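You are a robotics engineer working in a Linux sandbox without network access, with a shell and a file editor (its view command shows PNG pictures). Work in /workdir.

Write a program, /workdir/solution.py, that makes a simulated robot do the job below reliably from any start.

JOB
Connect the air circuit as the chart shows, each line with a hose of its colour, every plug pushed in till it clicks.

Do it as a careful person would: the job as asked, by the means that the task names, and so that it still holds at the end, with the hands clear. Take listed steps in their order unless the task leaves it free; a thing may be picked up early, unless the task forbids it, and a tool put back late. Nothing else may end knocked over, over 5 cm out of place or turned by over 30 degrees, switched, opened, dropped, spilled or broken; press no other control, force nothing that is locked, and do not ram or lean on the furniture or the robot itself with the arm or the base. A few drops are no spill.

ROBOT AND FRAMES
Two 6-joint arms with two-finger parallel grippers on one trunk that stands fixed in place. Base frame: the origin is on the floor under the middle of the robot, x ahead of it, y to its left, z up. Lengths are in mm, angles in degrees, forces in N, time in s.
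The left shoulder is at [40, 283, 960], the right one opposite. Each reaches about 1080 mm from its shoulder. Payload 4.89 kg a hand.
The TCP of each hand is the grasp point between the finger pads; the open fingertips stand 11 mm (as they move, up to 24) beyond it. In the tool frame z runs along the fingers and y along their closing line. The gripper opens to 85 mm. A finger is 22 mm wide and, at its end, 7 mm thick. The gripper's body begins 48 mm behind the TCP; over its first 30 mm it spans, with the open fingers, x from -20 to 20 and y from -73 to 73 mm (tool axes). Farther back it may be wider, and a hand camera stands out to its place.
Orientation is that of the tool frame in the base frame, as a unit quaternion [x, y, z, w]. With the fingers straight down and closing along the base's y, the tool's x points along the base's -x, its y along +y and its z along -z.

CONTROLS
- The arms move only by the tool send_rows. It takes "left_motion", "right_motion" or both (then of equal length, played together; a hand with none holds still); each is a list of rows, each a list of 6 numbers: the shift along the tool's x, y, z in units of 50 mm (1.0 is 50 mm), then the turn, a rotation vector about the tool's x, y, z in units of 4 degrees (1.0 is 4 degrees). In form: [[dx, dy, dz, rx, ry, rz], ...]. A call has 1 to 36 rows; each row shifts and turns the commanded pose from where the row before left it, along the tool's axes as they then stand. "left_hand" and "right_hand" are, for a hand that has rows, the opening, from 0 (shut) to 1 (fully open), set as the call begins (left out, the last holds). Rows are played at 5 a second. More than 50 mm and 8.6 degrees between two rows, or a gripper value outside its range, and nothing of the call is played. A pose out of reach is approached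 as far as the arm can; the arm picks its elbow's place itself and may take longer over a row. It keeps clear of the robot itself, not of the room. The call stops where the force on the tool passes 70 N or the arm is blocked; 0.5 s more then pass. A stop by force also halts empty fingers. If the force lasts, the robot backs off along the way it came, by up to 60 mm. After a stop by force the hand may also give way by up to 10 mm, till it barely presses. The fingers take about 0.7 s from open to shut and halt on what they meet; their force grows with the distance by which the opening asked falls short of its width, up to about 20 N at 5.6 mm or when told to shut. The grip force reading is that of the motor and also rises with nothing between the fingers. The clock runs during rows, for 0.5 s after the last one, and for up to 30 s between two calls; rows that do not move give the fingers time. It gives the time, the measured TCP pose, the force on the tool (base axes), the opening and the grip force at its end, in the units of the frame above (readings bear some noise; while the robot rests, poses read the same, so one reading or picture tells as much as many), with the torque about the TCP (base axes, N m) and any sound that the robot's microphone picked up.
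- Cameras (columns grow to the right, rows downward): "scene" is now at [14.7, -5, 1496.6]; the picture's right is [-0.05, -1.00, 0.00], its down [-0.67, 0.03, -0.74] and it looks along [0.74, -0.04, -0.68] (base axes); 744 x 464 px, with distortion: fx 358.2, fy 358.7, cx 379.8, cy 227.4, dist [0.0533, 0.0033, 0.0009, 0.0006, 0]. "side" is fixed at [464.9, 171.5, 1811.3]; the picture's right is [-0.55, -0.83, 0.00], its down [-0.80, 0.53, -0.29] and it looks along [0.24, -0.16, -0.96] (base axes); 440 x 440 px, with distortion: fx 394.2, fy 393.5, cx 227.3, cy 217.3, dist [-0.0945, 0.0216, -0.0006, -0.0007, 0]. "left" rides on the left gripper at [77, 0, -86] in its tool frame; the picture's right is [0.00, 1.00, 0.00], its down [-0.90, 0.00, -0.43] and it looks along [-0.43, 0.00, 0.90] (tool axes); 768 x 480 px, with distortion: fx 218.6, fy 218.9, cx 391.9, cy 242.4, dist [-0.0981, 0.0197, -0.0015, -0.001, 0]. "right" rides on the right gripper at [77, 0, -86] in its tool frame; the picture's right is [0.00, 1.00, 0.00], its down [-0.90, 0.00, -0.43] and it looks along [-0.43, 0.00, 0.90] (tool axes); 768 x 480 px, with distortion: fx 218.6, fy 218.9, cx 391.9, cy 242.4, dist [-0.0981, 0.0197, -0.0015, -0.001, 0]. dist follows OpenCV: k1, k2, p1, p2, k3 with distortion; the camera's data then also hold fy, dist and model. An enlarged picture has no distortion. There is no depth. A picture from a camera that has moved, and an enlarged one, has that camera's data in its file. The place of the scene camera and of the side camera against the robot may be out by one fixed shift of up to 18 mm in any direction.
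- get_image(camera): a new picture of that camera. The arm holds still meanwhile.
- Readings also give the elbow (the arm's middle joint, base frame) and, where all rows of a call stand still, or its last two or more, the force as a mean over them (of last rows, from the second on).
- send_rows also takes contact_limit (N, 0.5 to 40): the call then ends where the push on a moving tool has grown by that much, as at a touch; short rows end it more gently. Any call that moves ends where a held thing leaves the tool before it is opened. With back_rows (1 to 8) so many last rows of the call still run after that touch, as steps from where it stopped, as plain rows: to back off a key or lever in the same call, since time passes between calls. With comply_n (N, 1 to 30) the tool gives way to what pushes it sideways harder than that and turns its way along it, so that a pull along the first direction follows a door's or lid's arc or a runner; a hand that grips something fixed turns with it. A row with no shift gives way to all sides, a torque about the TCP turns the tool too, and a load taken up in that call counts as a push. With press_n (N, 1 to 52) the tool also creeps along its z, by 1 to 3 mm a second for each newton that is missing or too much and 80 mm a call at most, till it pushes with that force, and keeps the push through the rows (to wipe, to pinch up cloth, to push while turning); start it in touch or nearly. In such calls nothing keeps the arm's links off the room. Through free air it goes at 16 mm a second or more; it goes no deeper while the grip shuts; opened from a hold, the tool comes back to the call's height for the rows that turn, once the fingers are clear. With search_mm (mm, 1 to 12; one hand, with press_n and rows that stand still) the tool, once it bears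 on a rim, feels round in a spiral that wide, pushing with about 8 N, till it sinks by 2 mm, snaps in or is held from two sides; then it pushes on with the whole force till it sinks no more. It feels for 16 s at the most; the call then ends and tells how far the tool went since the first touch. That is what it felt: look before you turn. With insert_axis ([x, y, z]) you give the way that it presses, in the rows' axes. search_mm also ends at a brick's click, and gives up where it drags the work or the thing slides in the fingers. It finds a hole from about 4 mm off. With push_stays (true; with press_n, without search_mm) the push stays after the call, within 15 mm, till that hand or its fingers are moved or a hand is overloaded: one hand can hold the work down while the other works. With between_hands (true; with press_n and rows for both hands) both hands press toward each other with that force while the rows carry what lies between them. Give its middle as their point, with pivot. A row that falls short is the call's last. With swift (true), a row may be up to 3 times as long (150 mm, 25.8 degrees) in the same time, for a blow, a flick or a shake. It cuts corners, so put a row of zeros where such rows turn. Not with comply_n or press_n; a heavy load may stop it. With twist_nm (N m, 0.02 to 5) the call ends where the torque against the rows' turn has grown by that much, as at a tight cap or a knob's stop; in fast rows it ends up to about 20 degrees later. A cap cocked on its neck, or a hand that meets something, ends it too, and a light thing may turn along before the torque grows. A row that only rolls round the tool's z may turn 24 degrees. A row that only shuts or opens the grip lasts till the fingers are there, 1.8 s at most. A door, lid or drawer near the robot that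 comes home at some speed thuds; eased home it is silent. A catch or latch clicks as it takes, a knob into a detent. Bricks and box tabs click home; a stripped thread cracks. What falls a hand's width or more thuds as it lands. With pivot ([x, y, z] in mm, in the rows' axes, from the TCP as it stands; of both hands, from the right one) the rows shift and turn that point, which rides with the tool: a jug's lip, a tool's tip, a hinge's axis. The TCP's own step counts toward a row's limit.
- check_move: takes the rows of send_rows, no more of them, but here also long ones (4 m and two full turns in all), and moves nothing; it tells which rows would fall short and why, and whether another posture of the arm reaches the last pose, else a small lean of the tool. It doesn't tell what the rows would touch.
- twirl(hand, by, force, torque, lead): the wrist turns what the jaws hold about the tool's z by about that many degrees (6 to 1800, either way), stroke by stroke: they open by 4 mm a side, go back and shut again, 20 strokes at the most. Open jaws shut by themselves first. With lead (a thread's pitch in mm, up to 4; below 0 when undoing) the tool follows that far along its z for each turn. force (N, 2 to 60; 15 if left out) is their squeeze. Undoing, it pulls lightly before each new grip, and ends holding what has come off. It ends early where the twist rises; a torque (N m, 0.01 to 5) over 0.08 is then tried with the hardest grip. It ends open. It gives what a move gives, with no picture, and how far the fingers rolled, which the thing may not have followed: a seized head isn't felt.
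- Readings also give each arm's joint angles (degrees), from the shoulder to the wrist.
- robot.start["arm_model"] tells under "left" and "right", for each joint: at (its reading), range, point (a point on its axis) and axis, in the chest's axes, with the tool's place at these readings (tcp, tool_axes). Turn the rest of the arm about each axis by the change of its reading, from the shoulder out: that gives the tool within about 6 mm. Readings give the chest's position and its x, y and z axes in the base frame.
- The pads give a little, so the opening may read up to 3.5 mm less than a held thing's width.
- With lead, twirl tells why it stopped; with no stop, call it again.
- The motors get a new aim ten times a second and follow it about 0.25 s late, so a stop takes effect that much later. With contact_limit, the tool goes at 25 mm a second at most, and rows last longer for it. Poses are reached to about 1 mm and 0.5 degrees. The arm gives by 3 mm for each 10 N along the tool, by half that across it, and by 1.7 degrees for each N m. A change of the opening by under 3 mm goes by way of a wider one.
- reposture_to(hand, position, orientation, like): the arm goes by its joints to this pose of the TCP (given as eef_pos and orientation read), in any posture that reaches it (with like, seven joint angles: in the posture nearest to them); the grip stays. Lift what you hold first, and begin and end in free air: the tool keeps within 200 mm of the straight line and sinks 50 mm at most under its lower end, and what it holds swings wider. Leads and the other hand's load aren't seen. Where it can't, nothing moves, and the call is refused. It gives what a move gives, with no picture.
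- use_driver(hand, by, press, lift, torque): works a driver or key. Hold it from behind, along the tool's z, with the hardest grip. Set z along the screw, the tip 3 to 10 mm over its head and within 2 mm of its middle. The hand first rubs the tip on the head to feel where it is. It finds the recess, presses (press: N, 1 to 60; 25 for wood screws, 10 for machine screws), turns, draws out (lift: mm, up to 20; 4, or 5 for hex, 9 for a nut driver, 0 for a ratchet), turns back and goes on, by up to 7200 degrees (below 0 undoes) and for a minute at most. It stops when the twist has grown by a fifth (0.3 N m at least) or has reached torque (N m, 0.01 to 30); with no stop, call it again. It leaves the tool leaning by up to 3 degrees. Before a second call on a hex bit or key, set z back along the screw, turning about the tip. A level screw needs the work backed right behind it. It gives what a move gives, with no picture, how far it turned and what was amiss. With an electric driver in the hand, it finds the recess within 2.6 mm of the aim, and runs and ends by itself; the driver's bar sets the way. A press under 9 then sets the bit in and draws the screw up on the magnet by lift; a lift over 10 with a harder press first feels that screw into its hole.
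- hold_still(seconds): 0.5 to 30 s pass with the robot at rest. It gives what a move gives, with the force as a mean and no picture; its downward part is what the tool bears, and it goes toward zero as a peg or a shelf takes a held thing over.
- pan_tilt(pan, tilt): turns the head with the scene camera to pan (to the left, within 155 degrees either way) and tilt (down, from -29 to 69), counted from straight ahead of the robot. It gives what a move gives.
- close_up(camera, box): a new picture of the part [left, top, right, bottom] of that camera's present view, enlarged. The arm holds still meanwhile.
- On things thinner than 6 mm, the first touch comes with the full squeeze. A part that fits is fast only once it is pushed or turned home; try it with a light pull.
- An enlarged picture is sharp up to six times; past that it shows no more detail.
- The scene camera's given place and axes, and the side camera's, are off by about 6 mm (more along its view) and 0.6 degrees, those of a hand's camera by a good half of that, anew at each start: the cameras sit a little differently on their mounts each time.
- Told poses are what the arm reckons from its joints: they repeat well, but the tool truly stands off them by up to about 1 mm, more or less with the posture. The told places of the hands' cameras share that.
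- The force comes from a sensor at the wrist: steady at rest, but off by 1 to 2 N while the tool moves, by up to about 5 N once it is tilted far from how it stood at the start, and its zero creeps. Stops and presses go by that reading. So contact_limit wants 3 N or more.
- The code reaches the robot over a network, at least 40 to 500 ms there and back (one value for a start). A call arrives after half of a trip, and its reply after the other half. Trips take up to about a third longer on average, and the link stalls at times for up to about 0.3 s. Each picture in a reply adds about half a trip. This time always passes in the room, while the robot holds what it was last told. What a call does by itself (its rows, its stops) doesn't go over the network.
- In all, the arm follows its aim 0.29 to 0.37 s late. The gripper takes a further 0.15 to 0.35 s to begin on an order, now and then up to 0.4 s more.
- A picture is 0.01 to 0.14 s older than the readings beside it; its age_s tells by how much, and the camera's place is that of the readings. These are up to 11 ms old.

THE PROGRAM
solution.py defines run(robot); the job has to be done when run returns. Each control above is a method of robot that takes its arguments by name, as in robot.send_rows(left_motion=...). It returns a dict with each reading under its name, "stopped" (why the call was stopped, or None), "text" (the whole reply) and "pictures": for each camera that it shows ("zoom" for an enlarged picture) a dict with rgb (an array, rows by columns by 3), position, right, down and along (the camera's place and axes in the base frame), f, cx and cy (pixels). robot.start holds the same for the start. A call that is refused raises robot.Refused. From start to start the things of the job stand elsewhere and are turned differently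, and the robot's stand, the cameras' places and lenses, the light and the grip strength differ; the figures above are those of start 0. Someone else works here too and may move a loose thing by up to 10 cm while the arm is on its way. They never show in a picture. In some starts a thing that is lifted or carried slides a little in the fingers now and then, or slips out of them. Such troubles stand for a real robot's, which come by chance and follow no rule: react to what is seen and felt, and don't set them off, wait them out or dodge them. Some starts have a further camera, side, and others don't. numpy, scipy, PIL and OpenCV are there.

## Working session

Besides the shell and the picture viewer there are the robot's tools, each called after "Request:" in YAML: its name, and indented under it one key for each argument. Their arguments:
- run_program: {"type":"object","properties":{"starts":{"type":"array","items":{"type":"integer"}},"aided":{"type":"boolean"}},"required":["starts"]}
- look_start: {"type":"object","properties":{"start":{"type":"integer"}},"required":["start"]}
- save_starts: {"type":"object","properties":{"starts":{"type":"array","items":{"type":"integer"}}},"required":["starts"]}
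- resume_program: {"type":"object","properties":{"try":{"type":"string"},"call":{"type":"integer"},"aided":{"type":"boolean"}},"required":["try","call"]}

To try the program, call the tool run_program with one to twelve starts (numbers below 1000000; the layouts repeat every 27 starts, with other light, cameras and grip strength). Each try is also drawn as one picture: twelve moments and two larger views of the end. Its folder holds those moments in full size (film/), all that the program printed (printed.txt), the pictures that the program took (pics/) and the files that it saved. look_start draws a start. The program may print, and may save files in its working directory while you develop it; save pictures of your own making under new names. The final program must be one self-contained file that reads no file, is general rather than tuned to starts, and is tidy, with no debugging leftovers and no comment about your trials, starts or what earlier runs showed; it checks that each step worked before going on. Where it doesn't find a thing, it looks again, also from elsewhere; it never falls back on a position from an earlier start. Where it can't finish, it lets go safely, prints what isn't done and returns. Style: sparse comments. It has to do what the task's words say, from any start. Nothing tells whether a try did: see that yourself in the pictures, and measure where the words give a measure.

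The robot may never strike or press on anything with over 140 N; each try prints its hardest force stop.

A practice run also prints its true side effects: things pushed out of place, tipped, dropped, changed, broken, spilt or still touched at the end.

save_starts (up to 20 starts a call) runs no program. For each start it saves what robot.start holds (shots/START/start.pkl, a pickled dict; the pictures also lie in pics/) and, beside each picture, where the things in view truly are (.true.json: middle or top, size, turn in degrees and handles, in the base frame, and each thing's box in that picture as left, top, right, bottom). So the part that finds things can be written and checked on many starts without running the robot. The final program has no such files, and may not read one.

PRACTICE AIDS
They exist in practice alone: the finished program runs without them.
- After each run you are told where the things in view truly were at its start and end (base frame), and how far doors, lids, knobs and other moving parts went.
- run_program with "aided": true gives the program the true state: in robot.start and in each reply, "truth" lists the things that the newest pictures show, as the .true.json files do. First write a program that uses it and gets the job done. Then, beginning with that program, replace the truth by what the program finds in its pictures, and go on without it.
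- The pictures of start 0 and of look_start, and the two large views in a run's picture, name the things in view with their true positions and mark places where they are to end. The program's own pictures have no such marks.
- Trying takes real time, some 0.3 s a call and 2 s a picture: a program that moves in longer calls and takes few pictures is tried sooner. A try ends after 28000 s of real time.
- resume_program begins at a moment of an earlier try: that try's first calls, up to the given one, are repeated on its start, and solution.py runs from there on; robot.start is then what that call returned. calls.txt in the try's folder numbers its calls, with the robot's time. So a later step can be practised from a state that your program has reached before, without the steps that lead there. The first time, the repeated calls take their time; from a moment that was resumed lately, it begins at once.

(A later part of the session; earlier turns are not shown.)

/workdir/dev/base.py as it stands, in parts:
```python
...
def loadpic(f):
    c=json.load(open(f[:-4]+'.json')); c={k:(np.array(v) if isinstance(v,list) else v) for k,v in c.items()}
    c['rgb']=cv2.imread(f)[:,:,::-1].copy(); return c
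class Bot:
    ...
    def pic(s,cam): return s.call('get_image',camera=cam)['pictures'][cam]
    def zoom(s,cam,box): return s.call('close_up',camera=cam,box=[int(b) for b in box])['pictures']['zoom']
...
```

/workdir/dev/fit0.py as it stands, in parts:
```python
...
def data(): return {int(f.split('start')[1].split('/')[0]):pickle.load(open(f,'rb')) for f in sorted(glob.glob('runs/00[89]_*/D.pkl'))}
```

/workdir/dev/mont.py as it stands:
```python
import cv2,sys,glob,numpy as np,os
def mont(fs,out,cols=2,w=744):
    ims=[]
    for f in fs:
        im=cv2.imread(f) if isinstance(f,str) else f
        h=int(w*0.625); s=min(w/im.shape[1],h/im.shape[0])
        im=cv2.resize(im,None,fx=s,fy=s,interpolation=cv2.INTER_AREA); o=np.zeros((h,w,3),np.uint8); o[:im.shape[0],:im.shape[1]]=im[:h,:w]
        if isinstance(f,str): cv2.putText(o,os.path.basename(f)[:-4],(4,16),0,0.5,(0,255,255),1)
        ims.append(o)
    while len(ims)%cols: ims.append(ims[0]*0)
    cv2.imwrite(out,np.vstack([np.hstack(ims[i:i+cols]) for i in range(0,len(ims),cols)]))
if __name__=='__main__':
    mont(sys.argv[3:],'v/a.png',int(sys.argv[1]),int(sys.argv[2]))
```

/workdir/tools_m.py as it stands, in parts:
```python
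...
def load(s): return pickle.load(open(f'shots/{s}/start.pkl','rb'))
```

View /workdir/v/a.png

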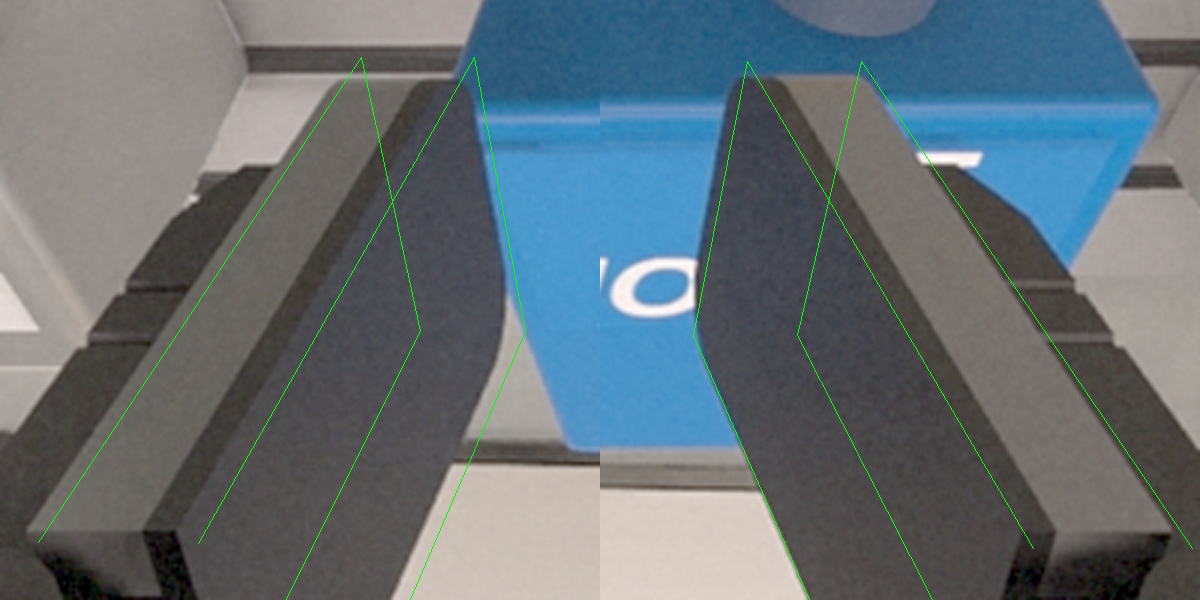

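```bash
mkdir -p /workdir/src && cd /workdir && cat > src/a_geom.py <<'E'
"""Connects the air circuit: reads the chart, then plugs in one hose end after the other."""
import copy
import itertools
from dataclasses import dataclass

import cv2
import numpy as np
from scipy import ndimage
from scipy.optimize import least_squares
from scipy.spatial import cKDTree
from scipy.spatial.transform import Rotation

UP = np.array([0.0, 0.0, 1.0])
HANDS = ("left", "right")
COLOURS = ("blue", "yellow", "red")

# Sizes of the parts in mm. Rail frame: x into the ports, y to the left, origin
# on the line of the ports' mouths, in the middle of the control valve.
PORT_NAMES = ("START 1", "START 2", "MANIFOLD A", "MANIFOLD B", "CONTROL 14",
              "CONTROL 1", "CONTROL 4", "CONTROL 2", "CYLINDER OUT", "CYLINDER IN")
PORT_Y = np.array([320, 280, 190, 150, 60, 20, -20, -60, -150, -250.0])
PORT_HEIGHT = 38.0
RING_RADIUS, RING_DEPTH = 7.8, 4.0
# Along a plug, from the middle of its coloured sleeve.
SLEEVE_RADIUS, SLEEVE_HALF = 7.0, 12.0
BOOT_END, COLLAR_END, STEM_END = -20.0, 15.0, 29.0
HOSE_RADIUS, HOSE_LENGTH = 3.0, 300.0


class Trouble(Exception):
    """A step did not work out."""


def unit(v):
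    v = np.asarray(v, float)
    return v / np.linalg.norm(v, axis=-1, keepdims=True)


def wrap(angle):
    return (angle + 180.0) % 360.0 - 180.0


def heading(yaw):
    a = np.radians(yaw)
    return np.stack([np.cos(a), np.sin(a), np.zeros_like(a)], -1)


def yaw_of(v):
    v = np.asarray(v)
    return np.degrees(np.arctan2(v[..., 1], v[..., 0]))


def turn(yaw, pitch=0.0):
    """Axes whose x points along yaw and rises by pitch."""
    a, b = np.radians(yaw), np.radians(pitch)
    ca, sa, cb, sb = np.cos(a), np.sin(a), np.cos(b), np.sin(b)
    return np.array([[ca * cb, -sa, -ca * sb], [sa * cb, ca, -sa * sb], [sb, 0.0, cb]])


def spin(vector):
    return Rotation.from_rotvec(np.radians(vector)).as_matrix()


def tool_axes(yaw, lean=0.0, roll=0.0):
    """Fingers down, leaning toward yaw, closing across it; the camera trails behind."""
    return turn(yaw) @ spin([roll, 0, 0]) @ turn(0, lean) @ np.diag([-1.0, 1.0, -1.0])


def lattice(*axes):
    return np.stack(np.meshgrid(*axes, indexing="ij"), -1).reshape(-1, len(axes)).astype(float)


# ---------------------------------------------------------------- pictures

class View:
    """A picture with its camera."""

    def __init__(self, pic):
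        self.rgb = np.asarray(pic["rgb"])
        self.pos = np.array(pic["position"], float)
        self.axes = np.column_stack([pic["right"], pic["down"], pic["along"]]).astype(float)
        self.f = np.array([pic["f"], pic.get("fy", pic["f"])], float)
        self.centre = np.array([pic["cx"], pic["cy"]], float)
        self.dist = None if pic.get("dist") is None else np.array(pic["dist"], float)

    def placed(self, pos, axes):
        view = copy.copy(self)
        view.pos, view.axes = pos, axes
        return view

    def project(self, points):
        q = (np.asarray(points, float) - self.pos) @ self.axes
        n = q[..., :2] / np.maximum(q[..., 2:], 1.0)
        if self.dist is not None:
            r2 = (n * n).sum(-1, keepdims=True)
            n = n * (1 + self.dist[0] * r2 + self.dist[1] * r2 * r2)
        return self.centre + n * self.f

    def rays(self, pixels):
        n = bent = (np.asarray(pixels, float) - self.centre) / self.f
        if self.dist is not None:
            for _ in range(8):
                r2 = (n * n).sum(-1, keepdims=True)
                n = bent / (1 + self.dist[0] * r2 + self.dist[1] * r2 * r2)
        return n @ self.axes[:, :2].T + self.axes[:, 2]

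    def at_height(self, pixels, z):
        d = self.rays(pixels)
        return self.pos + d * (z - self.pos[2]) / np.minimum(d[..., 2:], -1e-3)

    def scale(self, points):
        """Pixels to the mm at these points."""
        return self.f[0] / ((np.asarray(points) - self.pos) @ self.axes[:, 2])

    def shows(self, points, margin=2):
        u = self.project(points)
        return ((u > margin) & (u < np.array(self.rgb.shape[1::-1]) - 1 - margin)).all(-1)

    def cover(self, points):
        """Mask of the convex body with these corners."""
        mask = np.zeros(self.rgb.shape[:2], np.uint8)
        pixels = np.clip(self.project(points), -1e4, 1e4).round().astype(np.int32)
        cv2.fillConvexPoly(mask, cv2.convexHull(pixels), 1)
        return mask > 0

    def darkness(self):
        return -np.log(blur(self.rgb.max(2), 1.0) + 8)


def blur(image, sigma):
    return cv2.GaussianBlur(image.astype(np.float32), (0, 0), sigma)


def sample(image, pixels):
    return ndimage.map_coordinates(image, [pixels[..., 1], pixels[..., 0]], order=1, mode="nearest")


def rim(view, points, tangents, inside):
    """Pixels of contour points, and their normals away from the inside."""
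    u = view.project(points)
    t = view.project(points + 0.1 * tangents) - u
    n = unit(np.c_[t[:, 1], -t[:, 0]] + 1e-9)
    return u, n * np.sign(((u - view.project(inside)) * n).sum(1) + 1e-9)[:, None]


def cylinder_rim(view, origin, axes, radius, x0, x1, count=12):
    eye = (view.pos - origin) @ axes
    mid = np.arctan2(eye[2], eye[1])
    half = np.arccos(min(1.0, radius / np.hypot(eye[1], eye[2])))
    t = np.linspace(-1, 1, count + 2)[1:-1]
    arcs = [mid + np.pi + t * (np.pi - half) if seen else mid + t * half
            for seen in (eye[0] < x0, eye[0] > x1)]
    side = np.linspace(x0, x1, max(2, int((x1 - x0) / 2)) + 2)[1:-1]
    a = np.concatenate(arcs + [np.full(len(side), mid + s * half) for s in (-1, 1)])
    x = np.concatenate([np.full(count, x0), np.full(count, x1), side, side])
    tangents = np.c_[0 * a, -np.sin(a), np.cos(a)]
    tangents[2 * count:] = (1, 0, 0)
    points = np.c_[x, radius * np.cos(a), radius * np.sin(a)]
    return rim(view, origin + points @ axes.T, tangents @ axes.T, origin + axes[:, 0] * (x0 + x1) / 2)


def join_rims(rims):
    return tuple(np.vstack(part) for part in zip(*rims))


def seek_outline(image, outline, guesses, span, gap, cap):
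    """The guess and pixel shift at which the image falls most steeply across the outline."""
    step = max(1, int(gap * 0.7))
    shifts = lattice(*(np.arange(-s, s + 1, step) for s in span)).astype(int)
    top = np.array(image.shape[::-1]) - 1
    best = (-np.inf, None, None)
    for guess in guesses:
        u, n = outline(guess)
        inner, outer = (np.clip((u + s * gap * n).round().astype(int) + shifts[:, None], 0, top) for s in (-1, 1))
        fall = image[inner[..., 1], inner[..., 0]] - image[outer[..., 1], outer[..., 0]]
        score = np.clip(fall, -cap, cap).mean(1)
        if score.max() > best[0]:
            best = (score.max(), np.array(guess, float), u + shifts[score.argmax()])
    _, guess, pixels = best
    return least_squares(lambda x: np.r_[(outline(x)[0] - pixels).ravel(), x - guess], guess).x


def fit_outline(shots, x, reaches, spread, sharp, prior=None):
    """Draws outlines onto the falling edges of their images. Gives the fit and the share that matches."""
    x = np.array(x, float)
    prior = x.copy() if prior is None else np.array(prior, float)
    for reach in reaches:
        found = []
        for image, outline in shots:
            u, n = outline(x)
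            s = np.arange(-reach, reach + 0.01, 0.25)
            slope = -np.gradient(sample(image, u[:, None] + s[:, None] * n[:, None]), 0.25, axis=1)
            k = (slope * np.exp(-0.5 * (s / reach) ** 2)).argmax(1)
            weight = np.clip(slope[np.arange(len(k)), k] / sharp, 0, 1)
            seen = ((u > 3) & (u < np.array(image.shape[::-1]) - 4)).all(1)
            weight[(k == 0) | (k == len(s) - 1) | ~seen] = 0
            found.append((outline, u + s[k, None] * n, n, weight, seen))

        def misses(p):
            return np.concatenate([((outline(p)[0] - edge) * n).sum(1) for outline, edge, n, _, _ in found])

        weight, seen = (np.concatenate([f[i] for f in found]) for i in (3, 4))
        soft = max(0.7, reach / 5)

        def residuals(p):
            r = misses(p) * weight
            return np.r_[np.sign(r) * soft * np.sqrt(np.log1p((r / soft) ** 2)), (p - prior) / spread]

        x = x + least_squares(lambda d: residuals(x + d), np.zeros(len(x)), max_nfev=12).x
    good = (np.abs(misses(x)) < 1.5) & (weight > 0.5)
    return x, good.sum() / max(seen.sum(), 1)


# ---------------------------------------------------------------- hand camera and rail

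def finger_contour():
    """Edges of the fully open pads in the tool frame, with tangents and inner points."""
    rows = []
    for side in (-1, 1):
        inner, outer, middle = side * 42.7, side * 50.1, (0, side * 47, -5)
        rows += [((x, inner, 10.6), (1, 0, 0), middle) for x in np.linspace(-4, 4, 8)]
        rows += [((-11, inner, z), (0, 0, 1), middle) for z in np.linspace(-12, 2, 8)]
        rows += [((10.1, side * y, 8.5), (0, 1, 0), middle) for y in np.linspace(44, 48.5, 8)]
        rows += [((11, outer, z), (0, 0, 1), middle) for z in np.linspace(0, 4, 4)]
    return [np.array(part, float) for part in zip(*rows)]


def fit_mount(view):
    """Corrects a hand camera, given in the tool frame, by the sight of its open fingers."""
    contour = finger_contour()

    def camera(x):
        return view.placed(view.pos + x[:3], view.axes @ spin([0, 0, x[3]]))

    def outline(x):
        return rim(camera(x), *contour)

    image = view.darkness()
    depths = [np.r_[d * unit(-view.pos), 0] for d in np.arange(-9, 9.1, 1.5)]
    x = seek_outline(image, outline, depths, (50, 50), 3, 0.4)
    x, match = fit_outline([(image, outline)], x, (6, 4, 3, 3), (10, 10, 10, 0.5), 0.04, np.zeros(4))
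    return camera(x), match


@dataclass
class Rail:
    origin: np.ndarray
    yaw: float

    @property
    def table(self):
        return self.origin[2] - PORT_HEIGHT

    def world(self, points):
        return self.origin + np.asarray(points, float) @ turn(self.yaw).T

    def local(self, points):
        return (np.asarray(points, float) - self.origin) @ turn(self.yaw)

    def port(self, index, x=0.0):
        return self.world([x, PORT_Y[index], 0])

    def pose(self):
        return np.r_[self.origin, self.yaw]


def ring_outline(view, ports):
    def outline(x):
        axes = turn(x[3])
        return join_rims(cylinder_rim(view, x[:3] + axes[:, 1] * PORT_Y[i], axes, RING_RADIUS, 0, RING_DEPTH)
                         for i in ports)
    return outline


def valve_candidates(view):
    """Pixels of the solid blue patches in a picture, the largest first."""
    blue = colour_scores(view.rgb, np.ones(3))["blue"] > 0.55
    blue = cv2.morphologyEx(blue.astype(np.uint8), cv2.MORPH_CLOSE, np.ones((3, 3)))
    blue = cv2.morphologyEx(blue, cv2.MORPH_OPEN, np.ones((5, 5)))
    _, _, stats, centres = cv2.connectedComponentsWithStats(blue)
    found = []
    for (_, _, width, height, area), centre in zip(stats[1:], centres[1:]):
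        if 2 < width / height < 5 and area > 0.55 * width * height:
            depth = view.f[0] * VALVE_WIDTH / width
            found.append((area, view.pos + view.rays(centre) * depth))
    return [p for _, p in sorted(found, key=lambda f: -f[0]) if 500 < p[2] < 1100 and 450 < p[0] < 1300]


def find_rail(view, valve):
    """The rail in a picture of its whole length, from the rough place of the control valve."""
    outline = ring_outline(view, range(len(PORT_Y)))
    image = view.darkness()
    scale = view.scale(valve)
    guesses = [np.r_[view.pos + (valve - view.pos) * far - turn(yaw) @ [35, 0, 10], yaw]
               for far in np.arange(0.88, 1.125, 0.015) for yaw in np.arange(-16, 16.1, 1.0)]
    coarse = lambda x: tuple(part[::4] for part in outline(x))
    x = seek_outline(blur(image, 1.0), coarse, guesses, (int(16 * scale), int(18 * scale)), 3, 0.5)
    x, match = fit_outline([(image, outline)], x, (4, 3, 2.5), (20, 20, 20, 3), 0.04)
    return Rail(x[:3], x[3]), match


def fit_ports(view, rail, ports):
    """The rail as a close picture of some of its ports shows it."""
    outline = ring_outline(view, ports)
    image = view.darkness()
    middle = rail.world([0, PORT_Y[ports].mean(), 0])
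    scale = view.scale(middle)
    guesses = [rail.pose() + np.r_[d * unit(middle - view.pos), 0] for d in np.arange(-30, 31, 3)]
    coarse = lambda x: tuple(part[::2] for part in outline(x))
    x = seek_outline(blur(image, 1.0), coarse, guesses, (int(19 * scale), int(35 * scale)), 4, 0.4)
    x, match = fit_outline([(image, outline)], x, (7, 4, 3, 2.5), (30, 30, 30, 1.5), 0.04)
    return Rail(x[:3], x[3]), match


VALVE_WIDTH = 172.0


def colour_scores(rgb, grey, sigma=0.8):
    """For each hose colour, how purely each pixel has it (about 0 for grey, 1 at most)."""
    r, g, b = np.moveaxis(blur(rgb, sigma) * (np.mean(grey) / grey).astype(np.float32), 2, 0)
    top = np.maximum(np.maximum(r, g), b) + 10
    return {"blue": np.minimum(b - r, 3.5 * (b - g)) / top,
            "yellow": np.minimum(np.minimum(r, 1.25 * g) - b, 4 * (g - 0.5 * r)) / top,
            "red": np.minimum(r - b, 1.6 * (r - g) - 0.35 * r) / top}
E
cat > t.py <<'E'
from src.a_geom import *
from dev.fit0 import data
import pickle,time
for s,D in data().items():
    st=pickle.load(open(f'shots/{s}/start.pkl','rb'))
    t0=time.time()
    v=View(D['scene']); c=valve_candidates(v)
    rail,m=find_rail(View(D['rail']),c[0])
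    print(s,len(c),c[0],rail.pose(),round(m,2),round(time.time()-t0,1))
    for h in HANDS:
        f=View(st['pictures'][h]); R=Rotation.from_quat(st[h+'_orientation']).as_matrix()
        mp,ma=R.T@(f.pos-st[h+'_eef_pos']),R.T@f.axes
        ms=[fit_mount(View(D[h+k]).placed(mp,ma)) for k in '01']
        cam=max(ms,key=lambda m:m[1])[0]
        o=f'   {h[0]} '+' '.join(f'{m[0].pos-mp} {m[1]:.2f}' for m in ms)
        for k,idx in ((('0',[0,1,2,3]),('1',[4,5,6,7])) if h=='left' else (('0',[4,5,6,7]),('1',[8,9]))):
            v=View(D[h+k]); Rt=v.axes@ma.T; pt=v.pos-Rt@mp
            v=v.placed(pt+Rt@cam.pos,Rt@cam.axes)
            r,m=fit_ports(v,rail,idx); o+=f' | {r.world([0,PORT_Y[idx].mean(),0])-[0,PORT_Y[idx].mean(),0]} {r.yaw:.1f} {m:.2f}'
        print(o)
E
python3 t.py
```

```text
0 1 [928.9 -84.  776.6] [857.8 -82.2 788.6   0.8] 0.78 1.5
   l [-2.5 -1.9  1.7] 0.78 [-2.8 -1.9  1.9] 0.85 | [854.2 -70.6 778.6] -0.2 1.00 | [854.1 -70.5 778.7] -0.3 1.00
   r [1.8 2.6 0.3] 0.83 [1.8 2.6 0.3] 0.85 | [854.5 -70.4 778.6] -0.2 1.00 | [854.3 -70.2 778.7] -0.2 0.98
1 1 [927.9 -64.7 764.6] [858.8 -65.6 776.1   0.5] 0.85 1.3
   l [ 1.5 -1.8 -1.7] 0.85 [ 1.4 -1.7 -1.7] 0.85 | [854.  -70.6 778.3] 0.0 0.98 | [853.2 -70.6 778.7] -0.1 1.00
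   r [-0.2  0.5 -0.5] 0.83 [-0.2  0.6 -0.6] 0.89 | [853.4 -69.6 777.6] -0.0 1.00 | [853.5 -69.2 777.7] -0.0 1.00
2 1 [914.8 -36.4 776.9] [847.1 -34.9 787.6   1.2] 0.82 1.3
   l [-1.1 -0.4  6. ] 0.82 [-1.1 -0.4  6. ] 0.84 | [853.6 -20.1 777.7] 0.0 0.99 | [853.4 -19.9 777.5] -0.1 1.00
   r [ 1.2  1.6 -0.2] 0.85 [ 1.1  1.7 -0.1] 0.81 | [854.2 -19.8 779. ] 0.0 0.97 | [854.4 -19.7 778.8] -0.1 0.98
11 1 [889.7  73.4 788.3] [843.9  72.2 782.3   0.3] 0.86 1.5
   l [ 2.  -0.1 -1.4] 0.81 [ 1.8 -0.1 -1.4] 0.83 | [853.5  80.3 777.6] 0.2 0.99 | [853.5  80.3 777.4] -0.1 1.00
   r [-0.3 -6.4 -3.3] 0.82 [-0.4 -6.3 -3.3] 0.88 | [852.8  79.8 778. ] 0.0 0.96 | [852.8  79.8 777.9] 0.0 0.95Traceback (most recent call last):
  File "/workdir/t.py", line 8, in <module>
    rail,m=find_rail(View(D['rail']),c[0])
                                     ~^^^
IndexError: list index out of range
```

```bash
cd /workdir && python3 - <<'E'
s=open('src/a_geom.py').read()
a=s.index('def valve_candidates'); b=s.index('def find_rail')
s=s[:a]+'''def valve_candidates(view):
    """Rough places of the solid blue patches at bench height, the likeliest first."""
    blue = (colour_scores(view.rgb, np.ones(3))["blue"] > 0.5).astype(np.uint8)
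    blue = cv2.morphologyEx(blue, cv2.MORPH_CLOSE, np.ones((3, 3)))
    blue = cv2.morphologyEx(blue, cv2.MORPH_OPEN, np.ones((5, 5)))
    _, _, stats, centres = cv2.connectedComponentsWithStats(blue)
    places = view.at_height(centres[1:], BENCH_HEIGHT + 50)
    sizes = stats[1:, 2:4] / view.scale(places)[:, None]
    misfit = np.abs(np.log(sizes / (170, 65))).sum(1)
    return [places[i] for i in np.argsort(misfit) if misfit[i] < 1.5]


'''+s[b:]
s=s.replace("VALVE_WIDTH = 172.0\n\n\n","").replace("PORT_HEIGHT = 38.0","PORT_HEIGHT = 38.0\nBENCH_HEIGHT = 740.0")
open('src/a_geom.py','w').write(s)
E
sed -i 's/^for s,D in data().items():/for s,D in list(data().items())[4:]:/' t.py; python3 t.py
cat > t2.py <<'E'
from src.a_geom import *
from dev.fit0 import data
import pickle
D=data()[1]; st=pickle.load(open('shots/1/start.pkl','rb'))
rail=Rail(np.array([853.5,-70,778]),0)
B=[(19,85,262,338,-23,24),(19,68,131,209,-23,20),(19,75,-85,85,-23,27),(19,65,-272,-128,-23,20),(5,105,-385,355,-38,-23),(30,54,-368,-272,-12,12)]
out=[]
def draw(v):
    im=(255*(v.rgb[:,:,::-1]/255.)**.7).astype(np.uint8)
    for b in B:
        C=lattice(b[:2],b[2:4],b[4:]); u=v.project(rail.world(C))
        for i in range(8):
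            for j in range(i):
                if (C[i]!=C[j]).sum()==1: cv2.line(im,tuple(u[i].round().astype(int)),tuple(u[j].round().astype(int)),(0,255,0),1)
    return cv2.resize(im,(768,480))
for h,k in(('left','0'),('right','0'),('right','1')):
    f=View(st['pictures'][h]); R=Rotation.from_quat(st[h+'_orientation']).as_matrix()
    mp,ma=R.T@(f.pos-st[h+'_eef_pos']),R.T@f.axes
    v=View(D[h+k]); cam=fit_mount(v.placed(mp,ma))[0]; Rt=v.axes@ma.T; pt=v.pos-Rt@mp
    out.append(draw(v.placed(pt+Rt@cam.pos,Rt@cam.axes)))
rail=Rail(np.array([858.8,-65.6,776.1]),.5); v=View(D['rail']); out.append(draw(v))
v=View(D['hl']); print(rail.local(v.at_height(np.array([[300,262],[550,250],[2,262]])*744/560,738)))
cv2.imwrite('v/a.png',np.vstack([np.hstack(out[:2]),np.hstack(out[2:])]))
E
python3 t2.py
```

```text
14 3 [898.  -13.1 790. ] [856.3 -13.  780.    0. ] 0.76 1.4
   l [ 3.6  0.1 -1.6] 0.83 [ 3.6  0.1 -1.7] 0.88 | [854.1 -19.5 778.3] -0.1 1.00 | [853.5 -20.  778.3] -0.2 1.00
   r [-2.2  0.3 -0.2] 0.83 [-2.3  0.3 -0.2] 0.78 | [853.6 -20.8 778.1] -0.2 0.99 | [853.5 -21.1 778. ] -0.2 0.98
21 4 [872.4  37.7 790. ] [851.5  37.8 762.    0.4] 0.76 1.3
   l [ 0.5 -0.4  2.3] 0.88 [ 0.7 -0.3  2. ] 0.92 | [854.1  29.  778.3] -0.2 0.94 | [853.6  28.9 778.4] -0.4 0.99
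   r [-1.   3.6  0.3] 0.87 [-1.1  3.7  0.4] 0.85 | [853.5  30.  778.7] 0.1 0.93 | [853.6  29.9 778.4] -0.0 0.98
23 2 [892.5  36.  790. ] [862.3  35.6 771.1   0.7] 0.74 1.3
   l [-5.  -0.4 -1.1] 0.82 [-5.2 -0.3 -1. ] 0.86 | [854.   29.7 778. ] -0.1 1.00 | [853.8  29.8 778.2] -0.1 1.00
   r [ 3.7 -1.5 -6.1] 0.86 [ 3.6 -1.5 -6.3] 0.84 | [853.4  29.1 778.4] -0.0 0.98 | [853.7  29.2 778.5] -0.1 0.98
26 4 [894.4 -19.4 790. ] [853.8 -21.5 778.    0.5] 0.73 1.3
   l [ 1.7  3.7 -4.6] 0.80 [ 1.6  3.8 -4.6] 0.84 | [854.1 -20.1 778.2] -0.3 0.98 | [853.7 -20.2 778.2] -0.3 0.97
   r [-0.1  0.3 -4.4] 0.86 [-0.2  0.4 -4.4] 0.86 | [852.7 -19.6 777.4] 0.3 0.98 | [853.1 -19.3 777.3] 0.2 0.98
3 3 [877.1  -5.4 790. ] [838.5  -7.7 776.7   0.7] 0.77 1.3
   l [-2.   0.9 -2.9] 0.84 [-1.9  0.9 -3. ] 0.86 | [853.3 -19.6 778.2] -0.1 0.96 | [853.1 -19.9 777.8] -0.4 0.99
   r [ 1.5 -4.7 -9.9] 0.88 [  1.5  -4.7 -10. ] 0.88 | [853.3 -20.7 777.7] -0.2 1.00 | [853.2 -20.5 777.8] -0.3 0.93
5 3 [ 915.7 -115.9  790. ] [ 863.  -116.4  790.     1. ] 0.91 1.3
   l [ 2.6  1.3 -5.8] 0.84 [ 2.6  1.5 -5.9] 0.86 | [ 853.1 -120.6  777.8] -0.2 0.98 | [ 852.9 -120.4  777.9] -0.3 0.99
   r [-0.7  3.8 -0.4] 0.85 [-0.8  3.9 -0.5] 0.85 | [ 853.2 -121.   777. ] -0.1 1.00 | [ 853.  -120.9  777.2] -0.1 1.00
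9 3 [876.1  39.8 790. ] [862.7  38.6 757.6   0.7] 0.81 1.5
   l [-3.8  4.1  0.2] 0.75 [-3.8  4.1  0.3] 0.79 | [853.4  29.7 777.7] -0.0 0.89 | [853.5  29.7 777.6] -0.3 0.99
   r [ 1.4  1.3 -6.7] 0.91 [ 1.4  1.3 -6.6] 0.86 | [854.   29.7 778.6] -0.2 0.93 | [853.9  29.5 778.3] -0.2 0.98
[[-285.8  287.2  -38.1]
 [-279.9  -30.2  -38.1]
 [-270.7  663.3  -38.1]]
```

View /workdir/v/a.png

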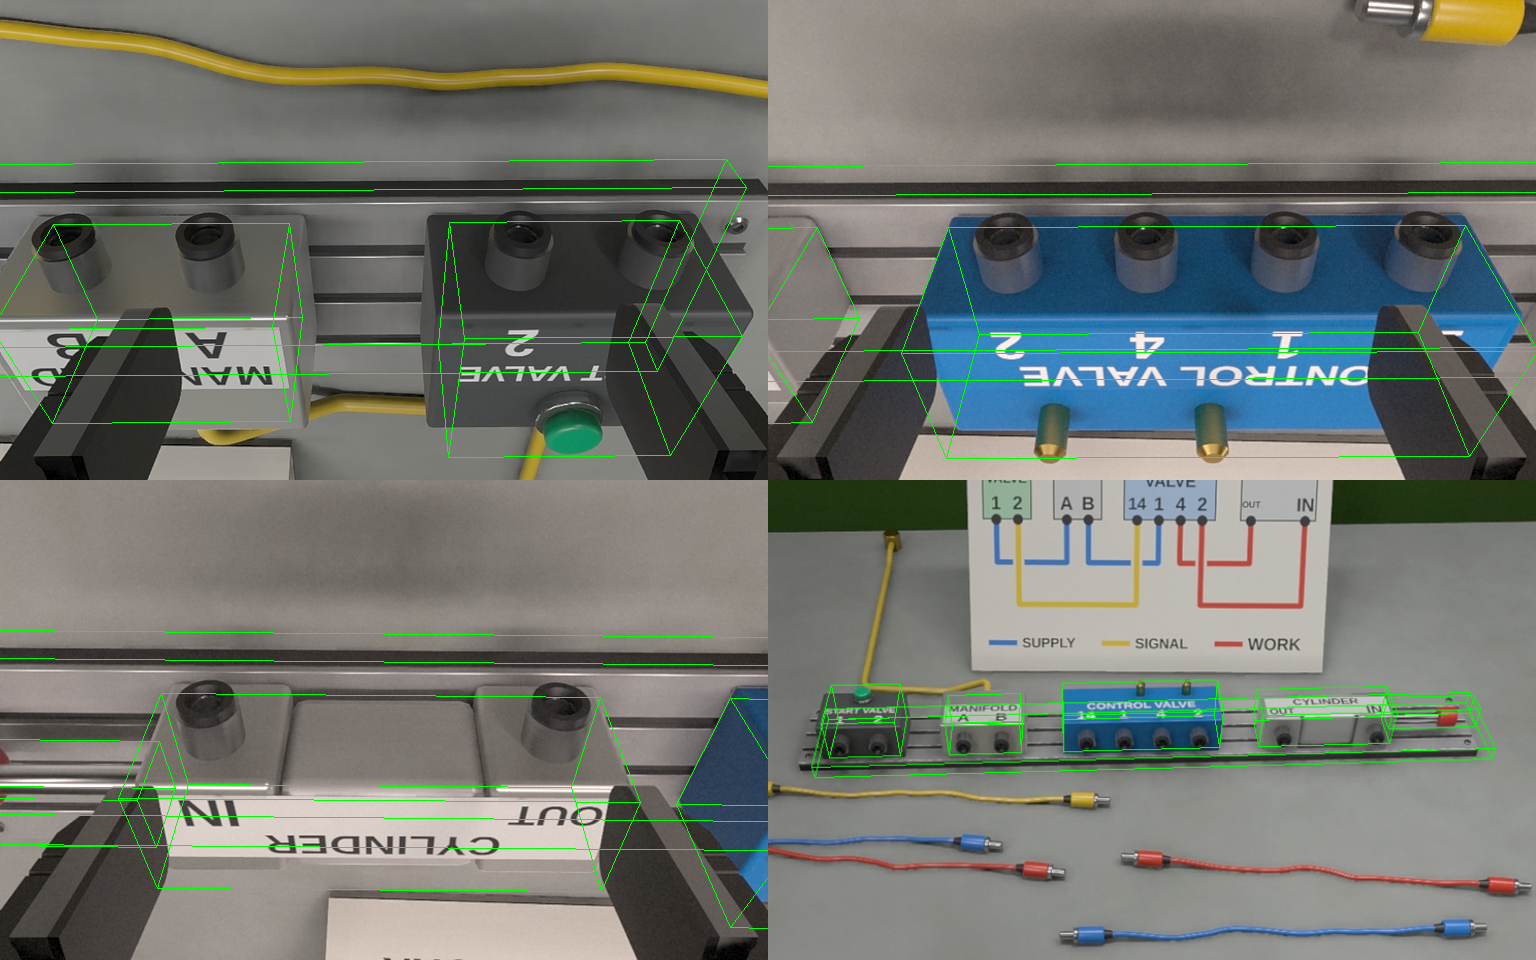

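```bash
cd /workdir && cat > src/c_arm.py <<'E'


# ---------------------------------------------------------------- arms

STILL = [0.0] * 6
FULL_OPENING = 85.0


class Arm:
    """One arm, with its camera and a model of its reach."""

    def __init__(self, link, hand):
        self.link, self.hand = link, hand
        self.side = 1 if hand == "left" else -1
        self.sync()
        lens = View(link.last["pictures"][hand])
        self.told = self.lens = lens.placed((lens.pos - self.aim) @ self.aim_axes, self.aim_axes.T @ lens.axes)
        model = link.last["arm_model"][hand]
        p = np.array(model["point"]) + link.last["chest position"]
        normal = np.array(model["axis"][1])
        self.shoulder = np.r_[p[0, :2], p[1, 2]]
        self.offset = (p[5] - p[0]) @ normal
        self.length = sum(np.linalg.norm(np.cross(p[j] - p[i], normal)) for i, j in ((1, 3), (3, 4)))
        self.wrist_link = abs((p[6] - p[5]) @ model["axis"][5])
        self.tool_length = (np.array(model["tcp"]) - model["point"][5]) @ self.aim_axes[:, 2]
        self.yaw = 0.0
        self.parked = False

    def read(self, name):
        return np.array(self.link.last[f"{self.hand}_{name}"], float)

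    def pose(self):
        return self.read("eef_pos"), Rotation.from_quat(self.read("orientation")).as_matrix()

    def sync(self):
        self.aim, self.aim_axes = self.pose()

    def pan(self, wrist):
        d = wrist - self.shoulder
        return yaw_of(d) - np.degrees(np.arcsin(self.offset / np.maximum(np.hypot(d[..., 0], d[..., 1]), 200)))

    def slack(self, pos, axes):
        """How far the arm is from being stretched out at this pose."""
        wrist = pos - self.tool_length * axes[:, 2]
        normal = heading(self.pan(wrist) + 90)
        joint = wrist - self.offset * normal - self.wrist_link * unit(np.cross(axes[:, 2], normal))
        return self.length - np.linalg.norm(joint - self.shoulder, axis=-1)

    def unwind(self, pos, yaw, lean=0.0):
        """The yaw as the wrist takes it at this place, and the degrees left to the wrist's stop."""
        pan = self.pan(pos - self.tool_length * np.sin(np.radians(lean)) * heading(yaw))
        return pan + wrap(yaw - pan), 175 - np.abs(wrap(yaw - pan))

    def rows_to(self, pos, axes, step, swing=8.0):
        w = Rotation.from_matrix(self.aim_axes.T @ axes).as_rotvec(degrees=True)
        n = int(np.ceil(max(np.linalg.norm(pos - self.aim) / step, np.linalg.norm(w) / swing, 0.5)))
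        rows = [np.r_[(pos - self.aim) @ self.aim_axes @ spin(w * i / n) / (50 * n), w / (4 * n)].tolist()
                for i in range(n)]
        self.aim, self.aim_axes = np.array(pos, float), axes
        return rows

    def play(self, rows, opening=None, **options):
        """Sends rows; false where they were stopped."""
        self.parked = False
        if opening is not None:
            options[f"{self.hand}_hand"] = float(opening) / FULL_OPENING
        for i in range(0, len(rows), 36):
            if self.link.call("send_rows", **{f"{self.hand}_motion": rows[i:i + 36]}, **options)["stopped"]:
                self.sync()
                return False
        return True

    def move(self, poses, step=40.0, swing=8.0, rest=0, **options):
        rows = [row for pos, axes in poses for row in self.rows_to(pos, axes, step, swing)]
        return self.play(rows + [STILL] * rest, **options)

    def settle(self, tolerance=0.35):
        """Takes out what the hand, at rest in free air, is off its aim."""
        pos, axes = self.aim, self.aim_axes
        for _ in range(3):
            self.sync()
            tilt = Rotation.from_matrix(self.aim_axes.T @ axes).magnitude()
            if np.linalg.norm(pos - self.aim) < tolerance and tilt < 0.008:
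                return
            self.move([(pos, axes)], step=10, rest=3)
        self.sync()
        if np.linalg.norm(pos - self.aim) > 3:
            raise Trouble(f"the {self.hand} hand does not reach its place")

    def grip(self, opening):
        self.play([STILL] * 5, opening)

    def look(self, points, in_tool=False):
        """An enlarged picture of these points from the hand's corrected camera."""
        pos, axes = self.pose()
        pixels = self.lens.project(points if in_tool else (points - pos) @ axes)
        view = self.link.close_up(self.hand, pixels, self.lens)
        if in_tool:
            return view.placed(self.lens.pos, self.lens.axes)
        axes = view.axes @ self.told.axes.T
        return view.placed(view.pos + axes @ (self.lens.pos - self.told.pos), axes @ self.lens.axes)


class Link:
    """The robot, with its latest readings."""

    def __init__(self, robot):
        self.robot, self.last = robot, robot.start
        self.heard = ""

    def call(self, name, **arguments):
        try:
            reply = getattr(self.robot, name)(**arguments)
        except self.robot.Refused as error:
            raise Trouble(f"{name} was refused: {error}") from error
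        if "left_eef_pos" in reply:
            self.last = reply
        self.heard += "".join(line for line in reply["text"].splitlines() if line.startswith("heard"))
        return reply

    def picture(self, camera):
        return View(self.call("get_image", camera=camera)["pictures"][camera])

    def close_up(self, camera, pixels, lens):
        size = np.array(lens.rgb.shape[1::-1])
        low, high = pixels.min(0), pixels.max(0)
        half = size / 2 * np.clip(((high - low) / size).max(), 1 / 6, 0.9)
        middle = np.clip((low + high) / 2, half, size - half)
        box = [int(round(v)) for v in np.r_[middle - half, middle + half]]
        return View(self.call("close_up", camera=camera, box=box)["pictures"]["zoom"])
E
cat src/a_geom.py src/c_arm.py > solution.py; cat >> solution.py <<'E'
np.set_printoptions(precision=1,suppress=True,linewidth=160)
def run(robot):
    L=Link(robot); a=Arm(L,'left'); b=Arm(L,'right'); G=np.array([0,0,20.])
    def show(s): print(s,L.last['time'],a.pose()[0],a.read('force'),a.read('gripper_width'),L.heard,L.last['stopped'],L.last['left_joint angles'][3],round(float(a.slack(*a.pose())))); L.heard=''
    def plugs():
        T=L.call('get_image',camera='scene')['truth']; out=[]
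        ends=np.array([c for t in T if t['name']=='air hose' for c in t['corners']])
        return [(np.array(t['centre']),t['yaw']+90,t['tilt']) for t in T if t['name']=='hose plug']
    near=lambda p:min(plugs(),key=lambda t:np.linalg.norm(t[0]-p))
    sc=View(robot.start['pictures']['scene'])
    b.move([(np.array([450,-520,1020.]),tool_axes(0))])
    p=np.array([620,0,900.])
    for yaw,lean,roll,op in((0,-45,0,24),(90,0,45,24)):
        a.move([(p,tool_axes(yaw,lean,roll))],opening=op,rest=3); show('pose')
        v=L.close_up('scene',sc.project(p+lattice([-30,30],[-100,100],[-30,80])),sc)
        np.save(f'pose{yaw}.npy',np.r_[a.pose()[0],a.pose()[1].ravel()])
    s=np.array([778,455-4.5,747]); R=tool_axes(91,15)
    a.move([(s+100*UP,R),(s-R@G+30*UP,R)],opening=26); a.move([(s-R@G,R)],step=10,rest=2); show('a'); a.settle(); show('b')
    a.grip(0); a.move([(s-R@G+55*UP,R)],step=15); R=tool_axes(0,15); port=np.array([853.7,249.8,778])
    a.move([(port+[-41,0,27]-R@G,R),(port+[-41,0,0]-R@G,R),(port+[-33,0,0]-R@G,R)],step=20,rest=2); a.settle(); show('pre')
    a.move([(port+[-24,0,0]-R@G,R)],step=1.5,contact_limit=7); show('in')
    a.move([(port+[-12.5,0,0]-R@G,R)],step=1.5,rest=2); show('home'); print(near(port))
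    a.grip(26); show('open'); print(near(port)); a.grip(0)
    for i in range(10):
        a.move([(a.aim-[1.5,0,0],R)],rest=2); show('pull'); print(near(port))
    a.grip(26); show('open'); print(near(port))
    a.move([(a.aim+80*UP,R)])
E
```

```text
(no output)
```

Request:
run_program:
  starts: [0]
  aided: true

```text
start 0: the program ran to its end; ended at 78 s after 45 calls; force stops 0; side effects: none; picture: runs/010_start0/film.png
truly, at the start (base frame, mm): air hose middle [772.0, -179.0, 744.0]; hose plug middle [825.0, -13.0, 747.0], turned -19.0 degrees; hose plug middle [719.0, -344.0, 747.0], turned 163.0 degrees; air hose middle [768.0, 283.0, 745.0]; hose plug middle [778.0, 455.0, 747.0], turned 1.0 degrees; hose plug middle [728.0, 115.0, 748.0], turned 158.0 degrees; air hose middle [794.0, 195.0, 745.0]; hose plug middle [872.0, 350.0, 747.0], turned -21.0 degrees; hose plug middle [694.0, 55.0, 747.0], turned 138.0 degrees; air hose middle [763.0, 43.0, 744.0]; hose plug middle [728.0, 213.0, 747.0], turned 10.0 degrees; hose plug middle [817.0, -121.0, 747.0], turned -157.0 degrees; air hose middle [730.0, -259.0, 744.0]; hose plug middle [713.0, -86.0, 747.0], turned 5.0 degrees; hose plug middle [745.0, -432.0, 747.0], turned -175.0 degrees
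truly, at the end (base frame, mm): air hose middle [772.0, -179.0, 744.0]; hose plug middle [825.0, -13.0, 747.0], turned -19.0 degrees; hose plug middle [719.0, -344.0, 747.0], turned 163.0 degrees; air hose middle [756.0, 227.0, 746.0]; hose plug middle [847.0, 252.0, 749.0], turned 178.0 degrees; hose plug middle [709.0, 79.0, 747.0], turned -22.0 degrees; air hose middle [795.0, 194.0, 745.0]; hose plug middle [872.0, 349.0, 747.0], turned -23.0 degrees; hose plug middle [706.0, 45.0, 748.0], turned 147.0 degrees; air hose middle [763.0, 43.0, 744.0]; hose plug middle [728.0, 213.0, 747.0], turned 10.0 degrees; hose plug middle [817.0, -121.0, 747.0], turned -157.0 degrees; air hose middle [730.0, -259.0, 744.0]; hose plug middle [713.0, -86.0, 747.0], turned 5.0 degrees; hose plug middle [745.0, -432.0, 747.0], turned -175.0 degrees; chart middle [1147.0, -34.0, 873.0], turned -95.0 degrees
pose 6.0 [620.4   0.2 900. ] [ 2.2 -1.5 -1. ] 24.1  None 34.8 37
pose 10.6 [620.5   0.1 900.6] [ 2.5 -2.5 -0.6] 24.1  None 34.6 37
a 17.2 [777.7 445.7 765.8] [-0.2 -0.6 -0.2] 25.9  None 83.8 208
b 22.8 [777.7 445.6 766.2] [-0.6 -0.3 -0.1] 25.9  None 83.9 209
pre 36.9 [815.2 249.8 797.3] [ 0.1  0.9 -0.2] 14.8  None 84.4 211
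in 39.4 [823.8 249.5 797.7] [-2.9 -1.9  0.4] 14.8  None 82.4 202
home 42.4 [833.5 249.6 797.2] [-9.9 -0.4  2.1] 14.8 heard: snap None 80.1 191
(array([843., 250., 778.]), 0.0, 90)
open 45.6 [833.4 249.7 797.2] [-0.9  0.8  0.3] 25.9  None 80.1 191
(array([843., 250., 778.]), 0.0, 90)
pull 50.3 [833.3 249.8 797. ] [-3.  -1.1  0.6] 14.8  None 80.4 193
(array([843., 250., 778.]), 0.0, 90)
pull 52.5 [833.3 249.8 797. ] [ 0.3 -2.   0.1] 14.8  None 80.5 193
(array([843., 250., 778.]), 0.0, 90)
pull 54.8 [833.3 249.9 797. ] [ 3.1 -2.3 -0.1] 14.8  None 80.7 194
(array([843., 250., 778.]), 0.0, 90)
pull 57.0 [833.2 249.8 796.9] [ 6.1 -0.6 -0.6] 14.8  None 80.8 194
(array([843., 250., 778.]), 0.0, 90)
pull 59.2 [831.6 249.7 796.9] [ 7.9 -0.7 -1. ] 14.8  None 81.2 196
(array([841., 250., 778.]), -1.0, 90)
pull 61.5 [830.  249.7 797.1] [ 8.  -1.1 -0.4] 14.8  None 81.5 197
(array([839., 250., 778.]), 0.0, 90)
pull 63.8 [827.  249.9 797.3] [ 3.1  0.1 -0.5] 14.8  None 82.0 200
(array([836., 250., 778.]), 0.0, 90)
pull 66.0 [825.5 249.7 797.3] [2.5 0.4 0. ] 14.8  None 82.2 201
(array([835., 250., 778.]), 0.0, 90)
pull 69.1 [823.7 249.6 797.5] [-0.2  0.  -1.2] 14.8 heard: pop None 82.5 202
(array([833., 250., 778.]), 0.0, 90)
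pull 71.3 [822.2 249.8 797.7] [ 0.7 -0.1 -0.3] 14.8  None 82.8 204
(array([831., 250., 778.]), 0.0, 89)
open 75.3 [822.2 249.9 797.7] [ 0.   0.6 -0.7] 25.9  None 82.8 204
(array([847., 252., 749.]), 268.0, 92)
```

```bash
cd /workdir && d=$(ls -d runs/* | tail -1); head -12 $d/printed.txt | cut -c1-250; cat > t.py <<E
from src.a_geom import *
from dev.base import loadpic
import glob
fs=sorted(glob.glob('$d/pics/*zoom.png')); out=[]
for f,yaw in zip(fs,(0,90)):
    v=View(loadpic(f)); q=np.load('$d/pose%d.npy'%yaw); p,R=q[:3],q[3:].reshape(3,3)
    S=4; a,z=np.meshgrid(np.arange(-110,110,1/S),np.arange(-130,40,1/S))
    P=np.stack([0*a,a,z],-1) if yaw==0 else np.stack([a,0*a,z],-1)
    u=v.project(p+P@R.T).astype(np.float32); im=cv2.remap(v.rgb[:,:,::-1],u[...,0],u[...,1],cv2.INTER_LINEAR); im=(255*(im/255.)**.6).astype(np.uint8)
    im[::10*S]=(0,200,0); im[:,::10*S]=(0,200,0); im[130*S]=(0,0,255); im[:,110*S]=(0,0,255); out.append(im)
cv2.imwrite('v/a.png',np.hstack(out))
E
python3 t.py
```

```text
pose 6.0 [620.4   0.2 900. ] [ 2.2 -1.5 -1. ] 24.1  None 34.8 37
pose 10.6 [620.5   0.1 900.6] [ 2.5 -2.5 -0.6] 24.1  None 34.6 37
a 17.2 [777.7 445.7 765.8] [-0.2 -0.6 -0.2] 25.9  None 83.8 208
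b 22.8 [777.7 445.6 766.2] [-0.6 -0.3 -0.1] 25.9  None 83.9 209
pre 36.9 [815.2 249.8 797.3] [ 0.1  0.9 -0.2] 14.8  None 84.4 211
in 39.4 [823.8 249.5 797.7] [-2.9 -1.9  0.4] 14.8  None 82.4 202
home 42.4 [833.5 249.6 797.2] [-9.9 -0.4  2.1] 14.8 heard: snap None 80.1 191
(array([843., 250., 778.]), 0.0, 90)
open 45.6 [833.4 249.7 797.2] [-0.9  0.8  0.3] 25.9  None 80.1 191
(array([843., 250., 778.]), 0.0, 90)
pull 50.3 [833.3 249.8 797. ] [-3.  -1.1  0.6] 14.8  None 80.4 193
(array([843., 250., 778.]), 0.0, 90)
```

View /workdir/v/a.png

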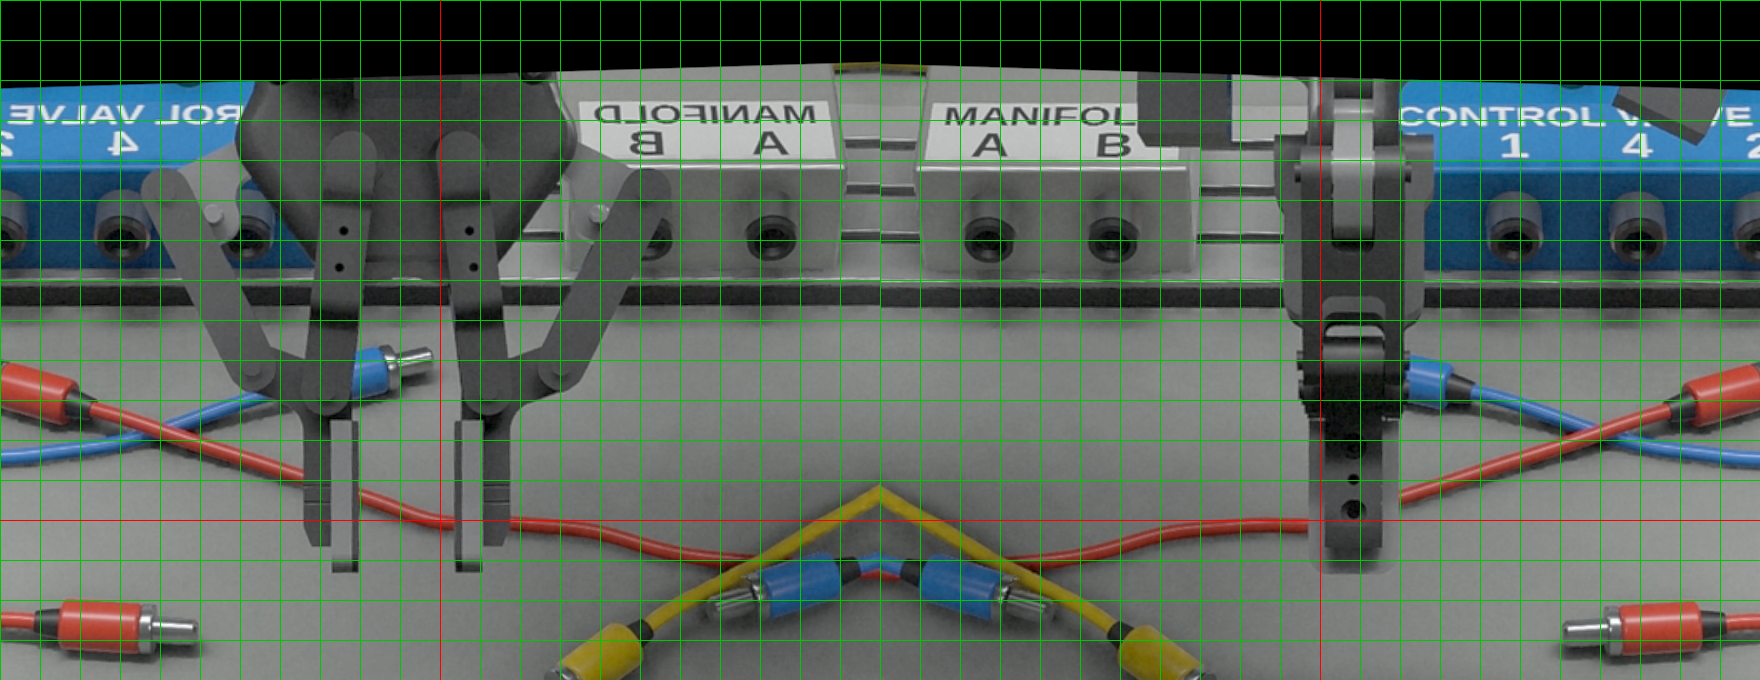

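```bash
cd /workdir && d=$(ls -d runs/* | tail -1); python3 dev/mont.py 3 560 $d/pics/000_scene.png $(ls $d/pics/*scene.png | sed -n '2p;$p')
```

```text
(no output)
```

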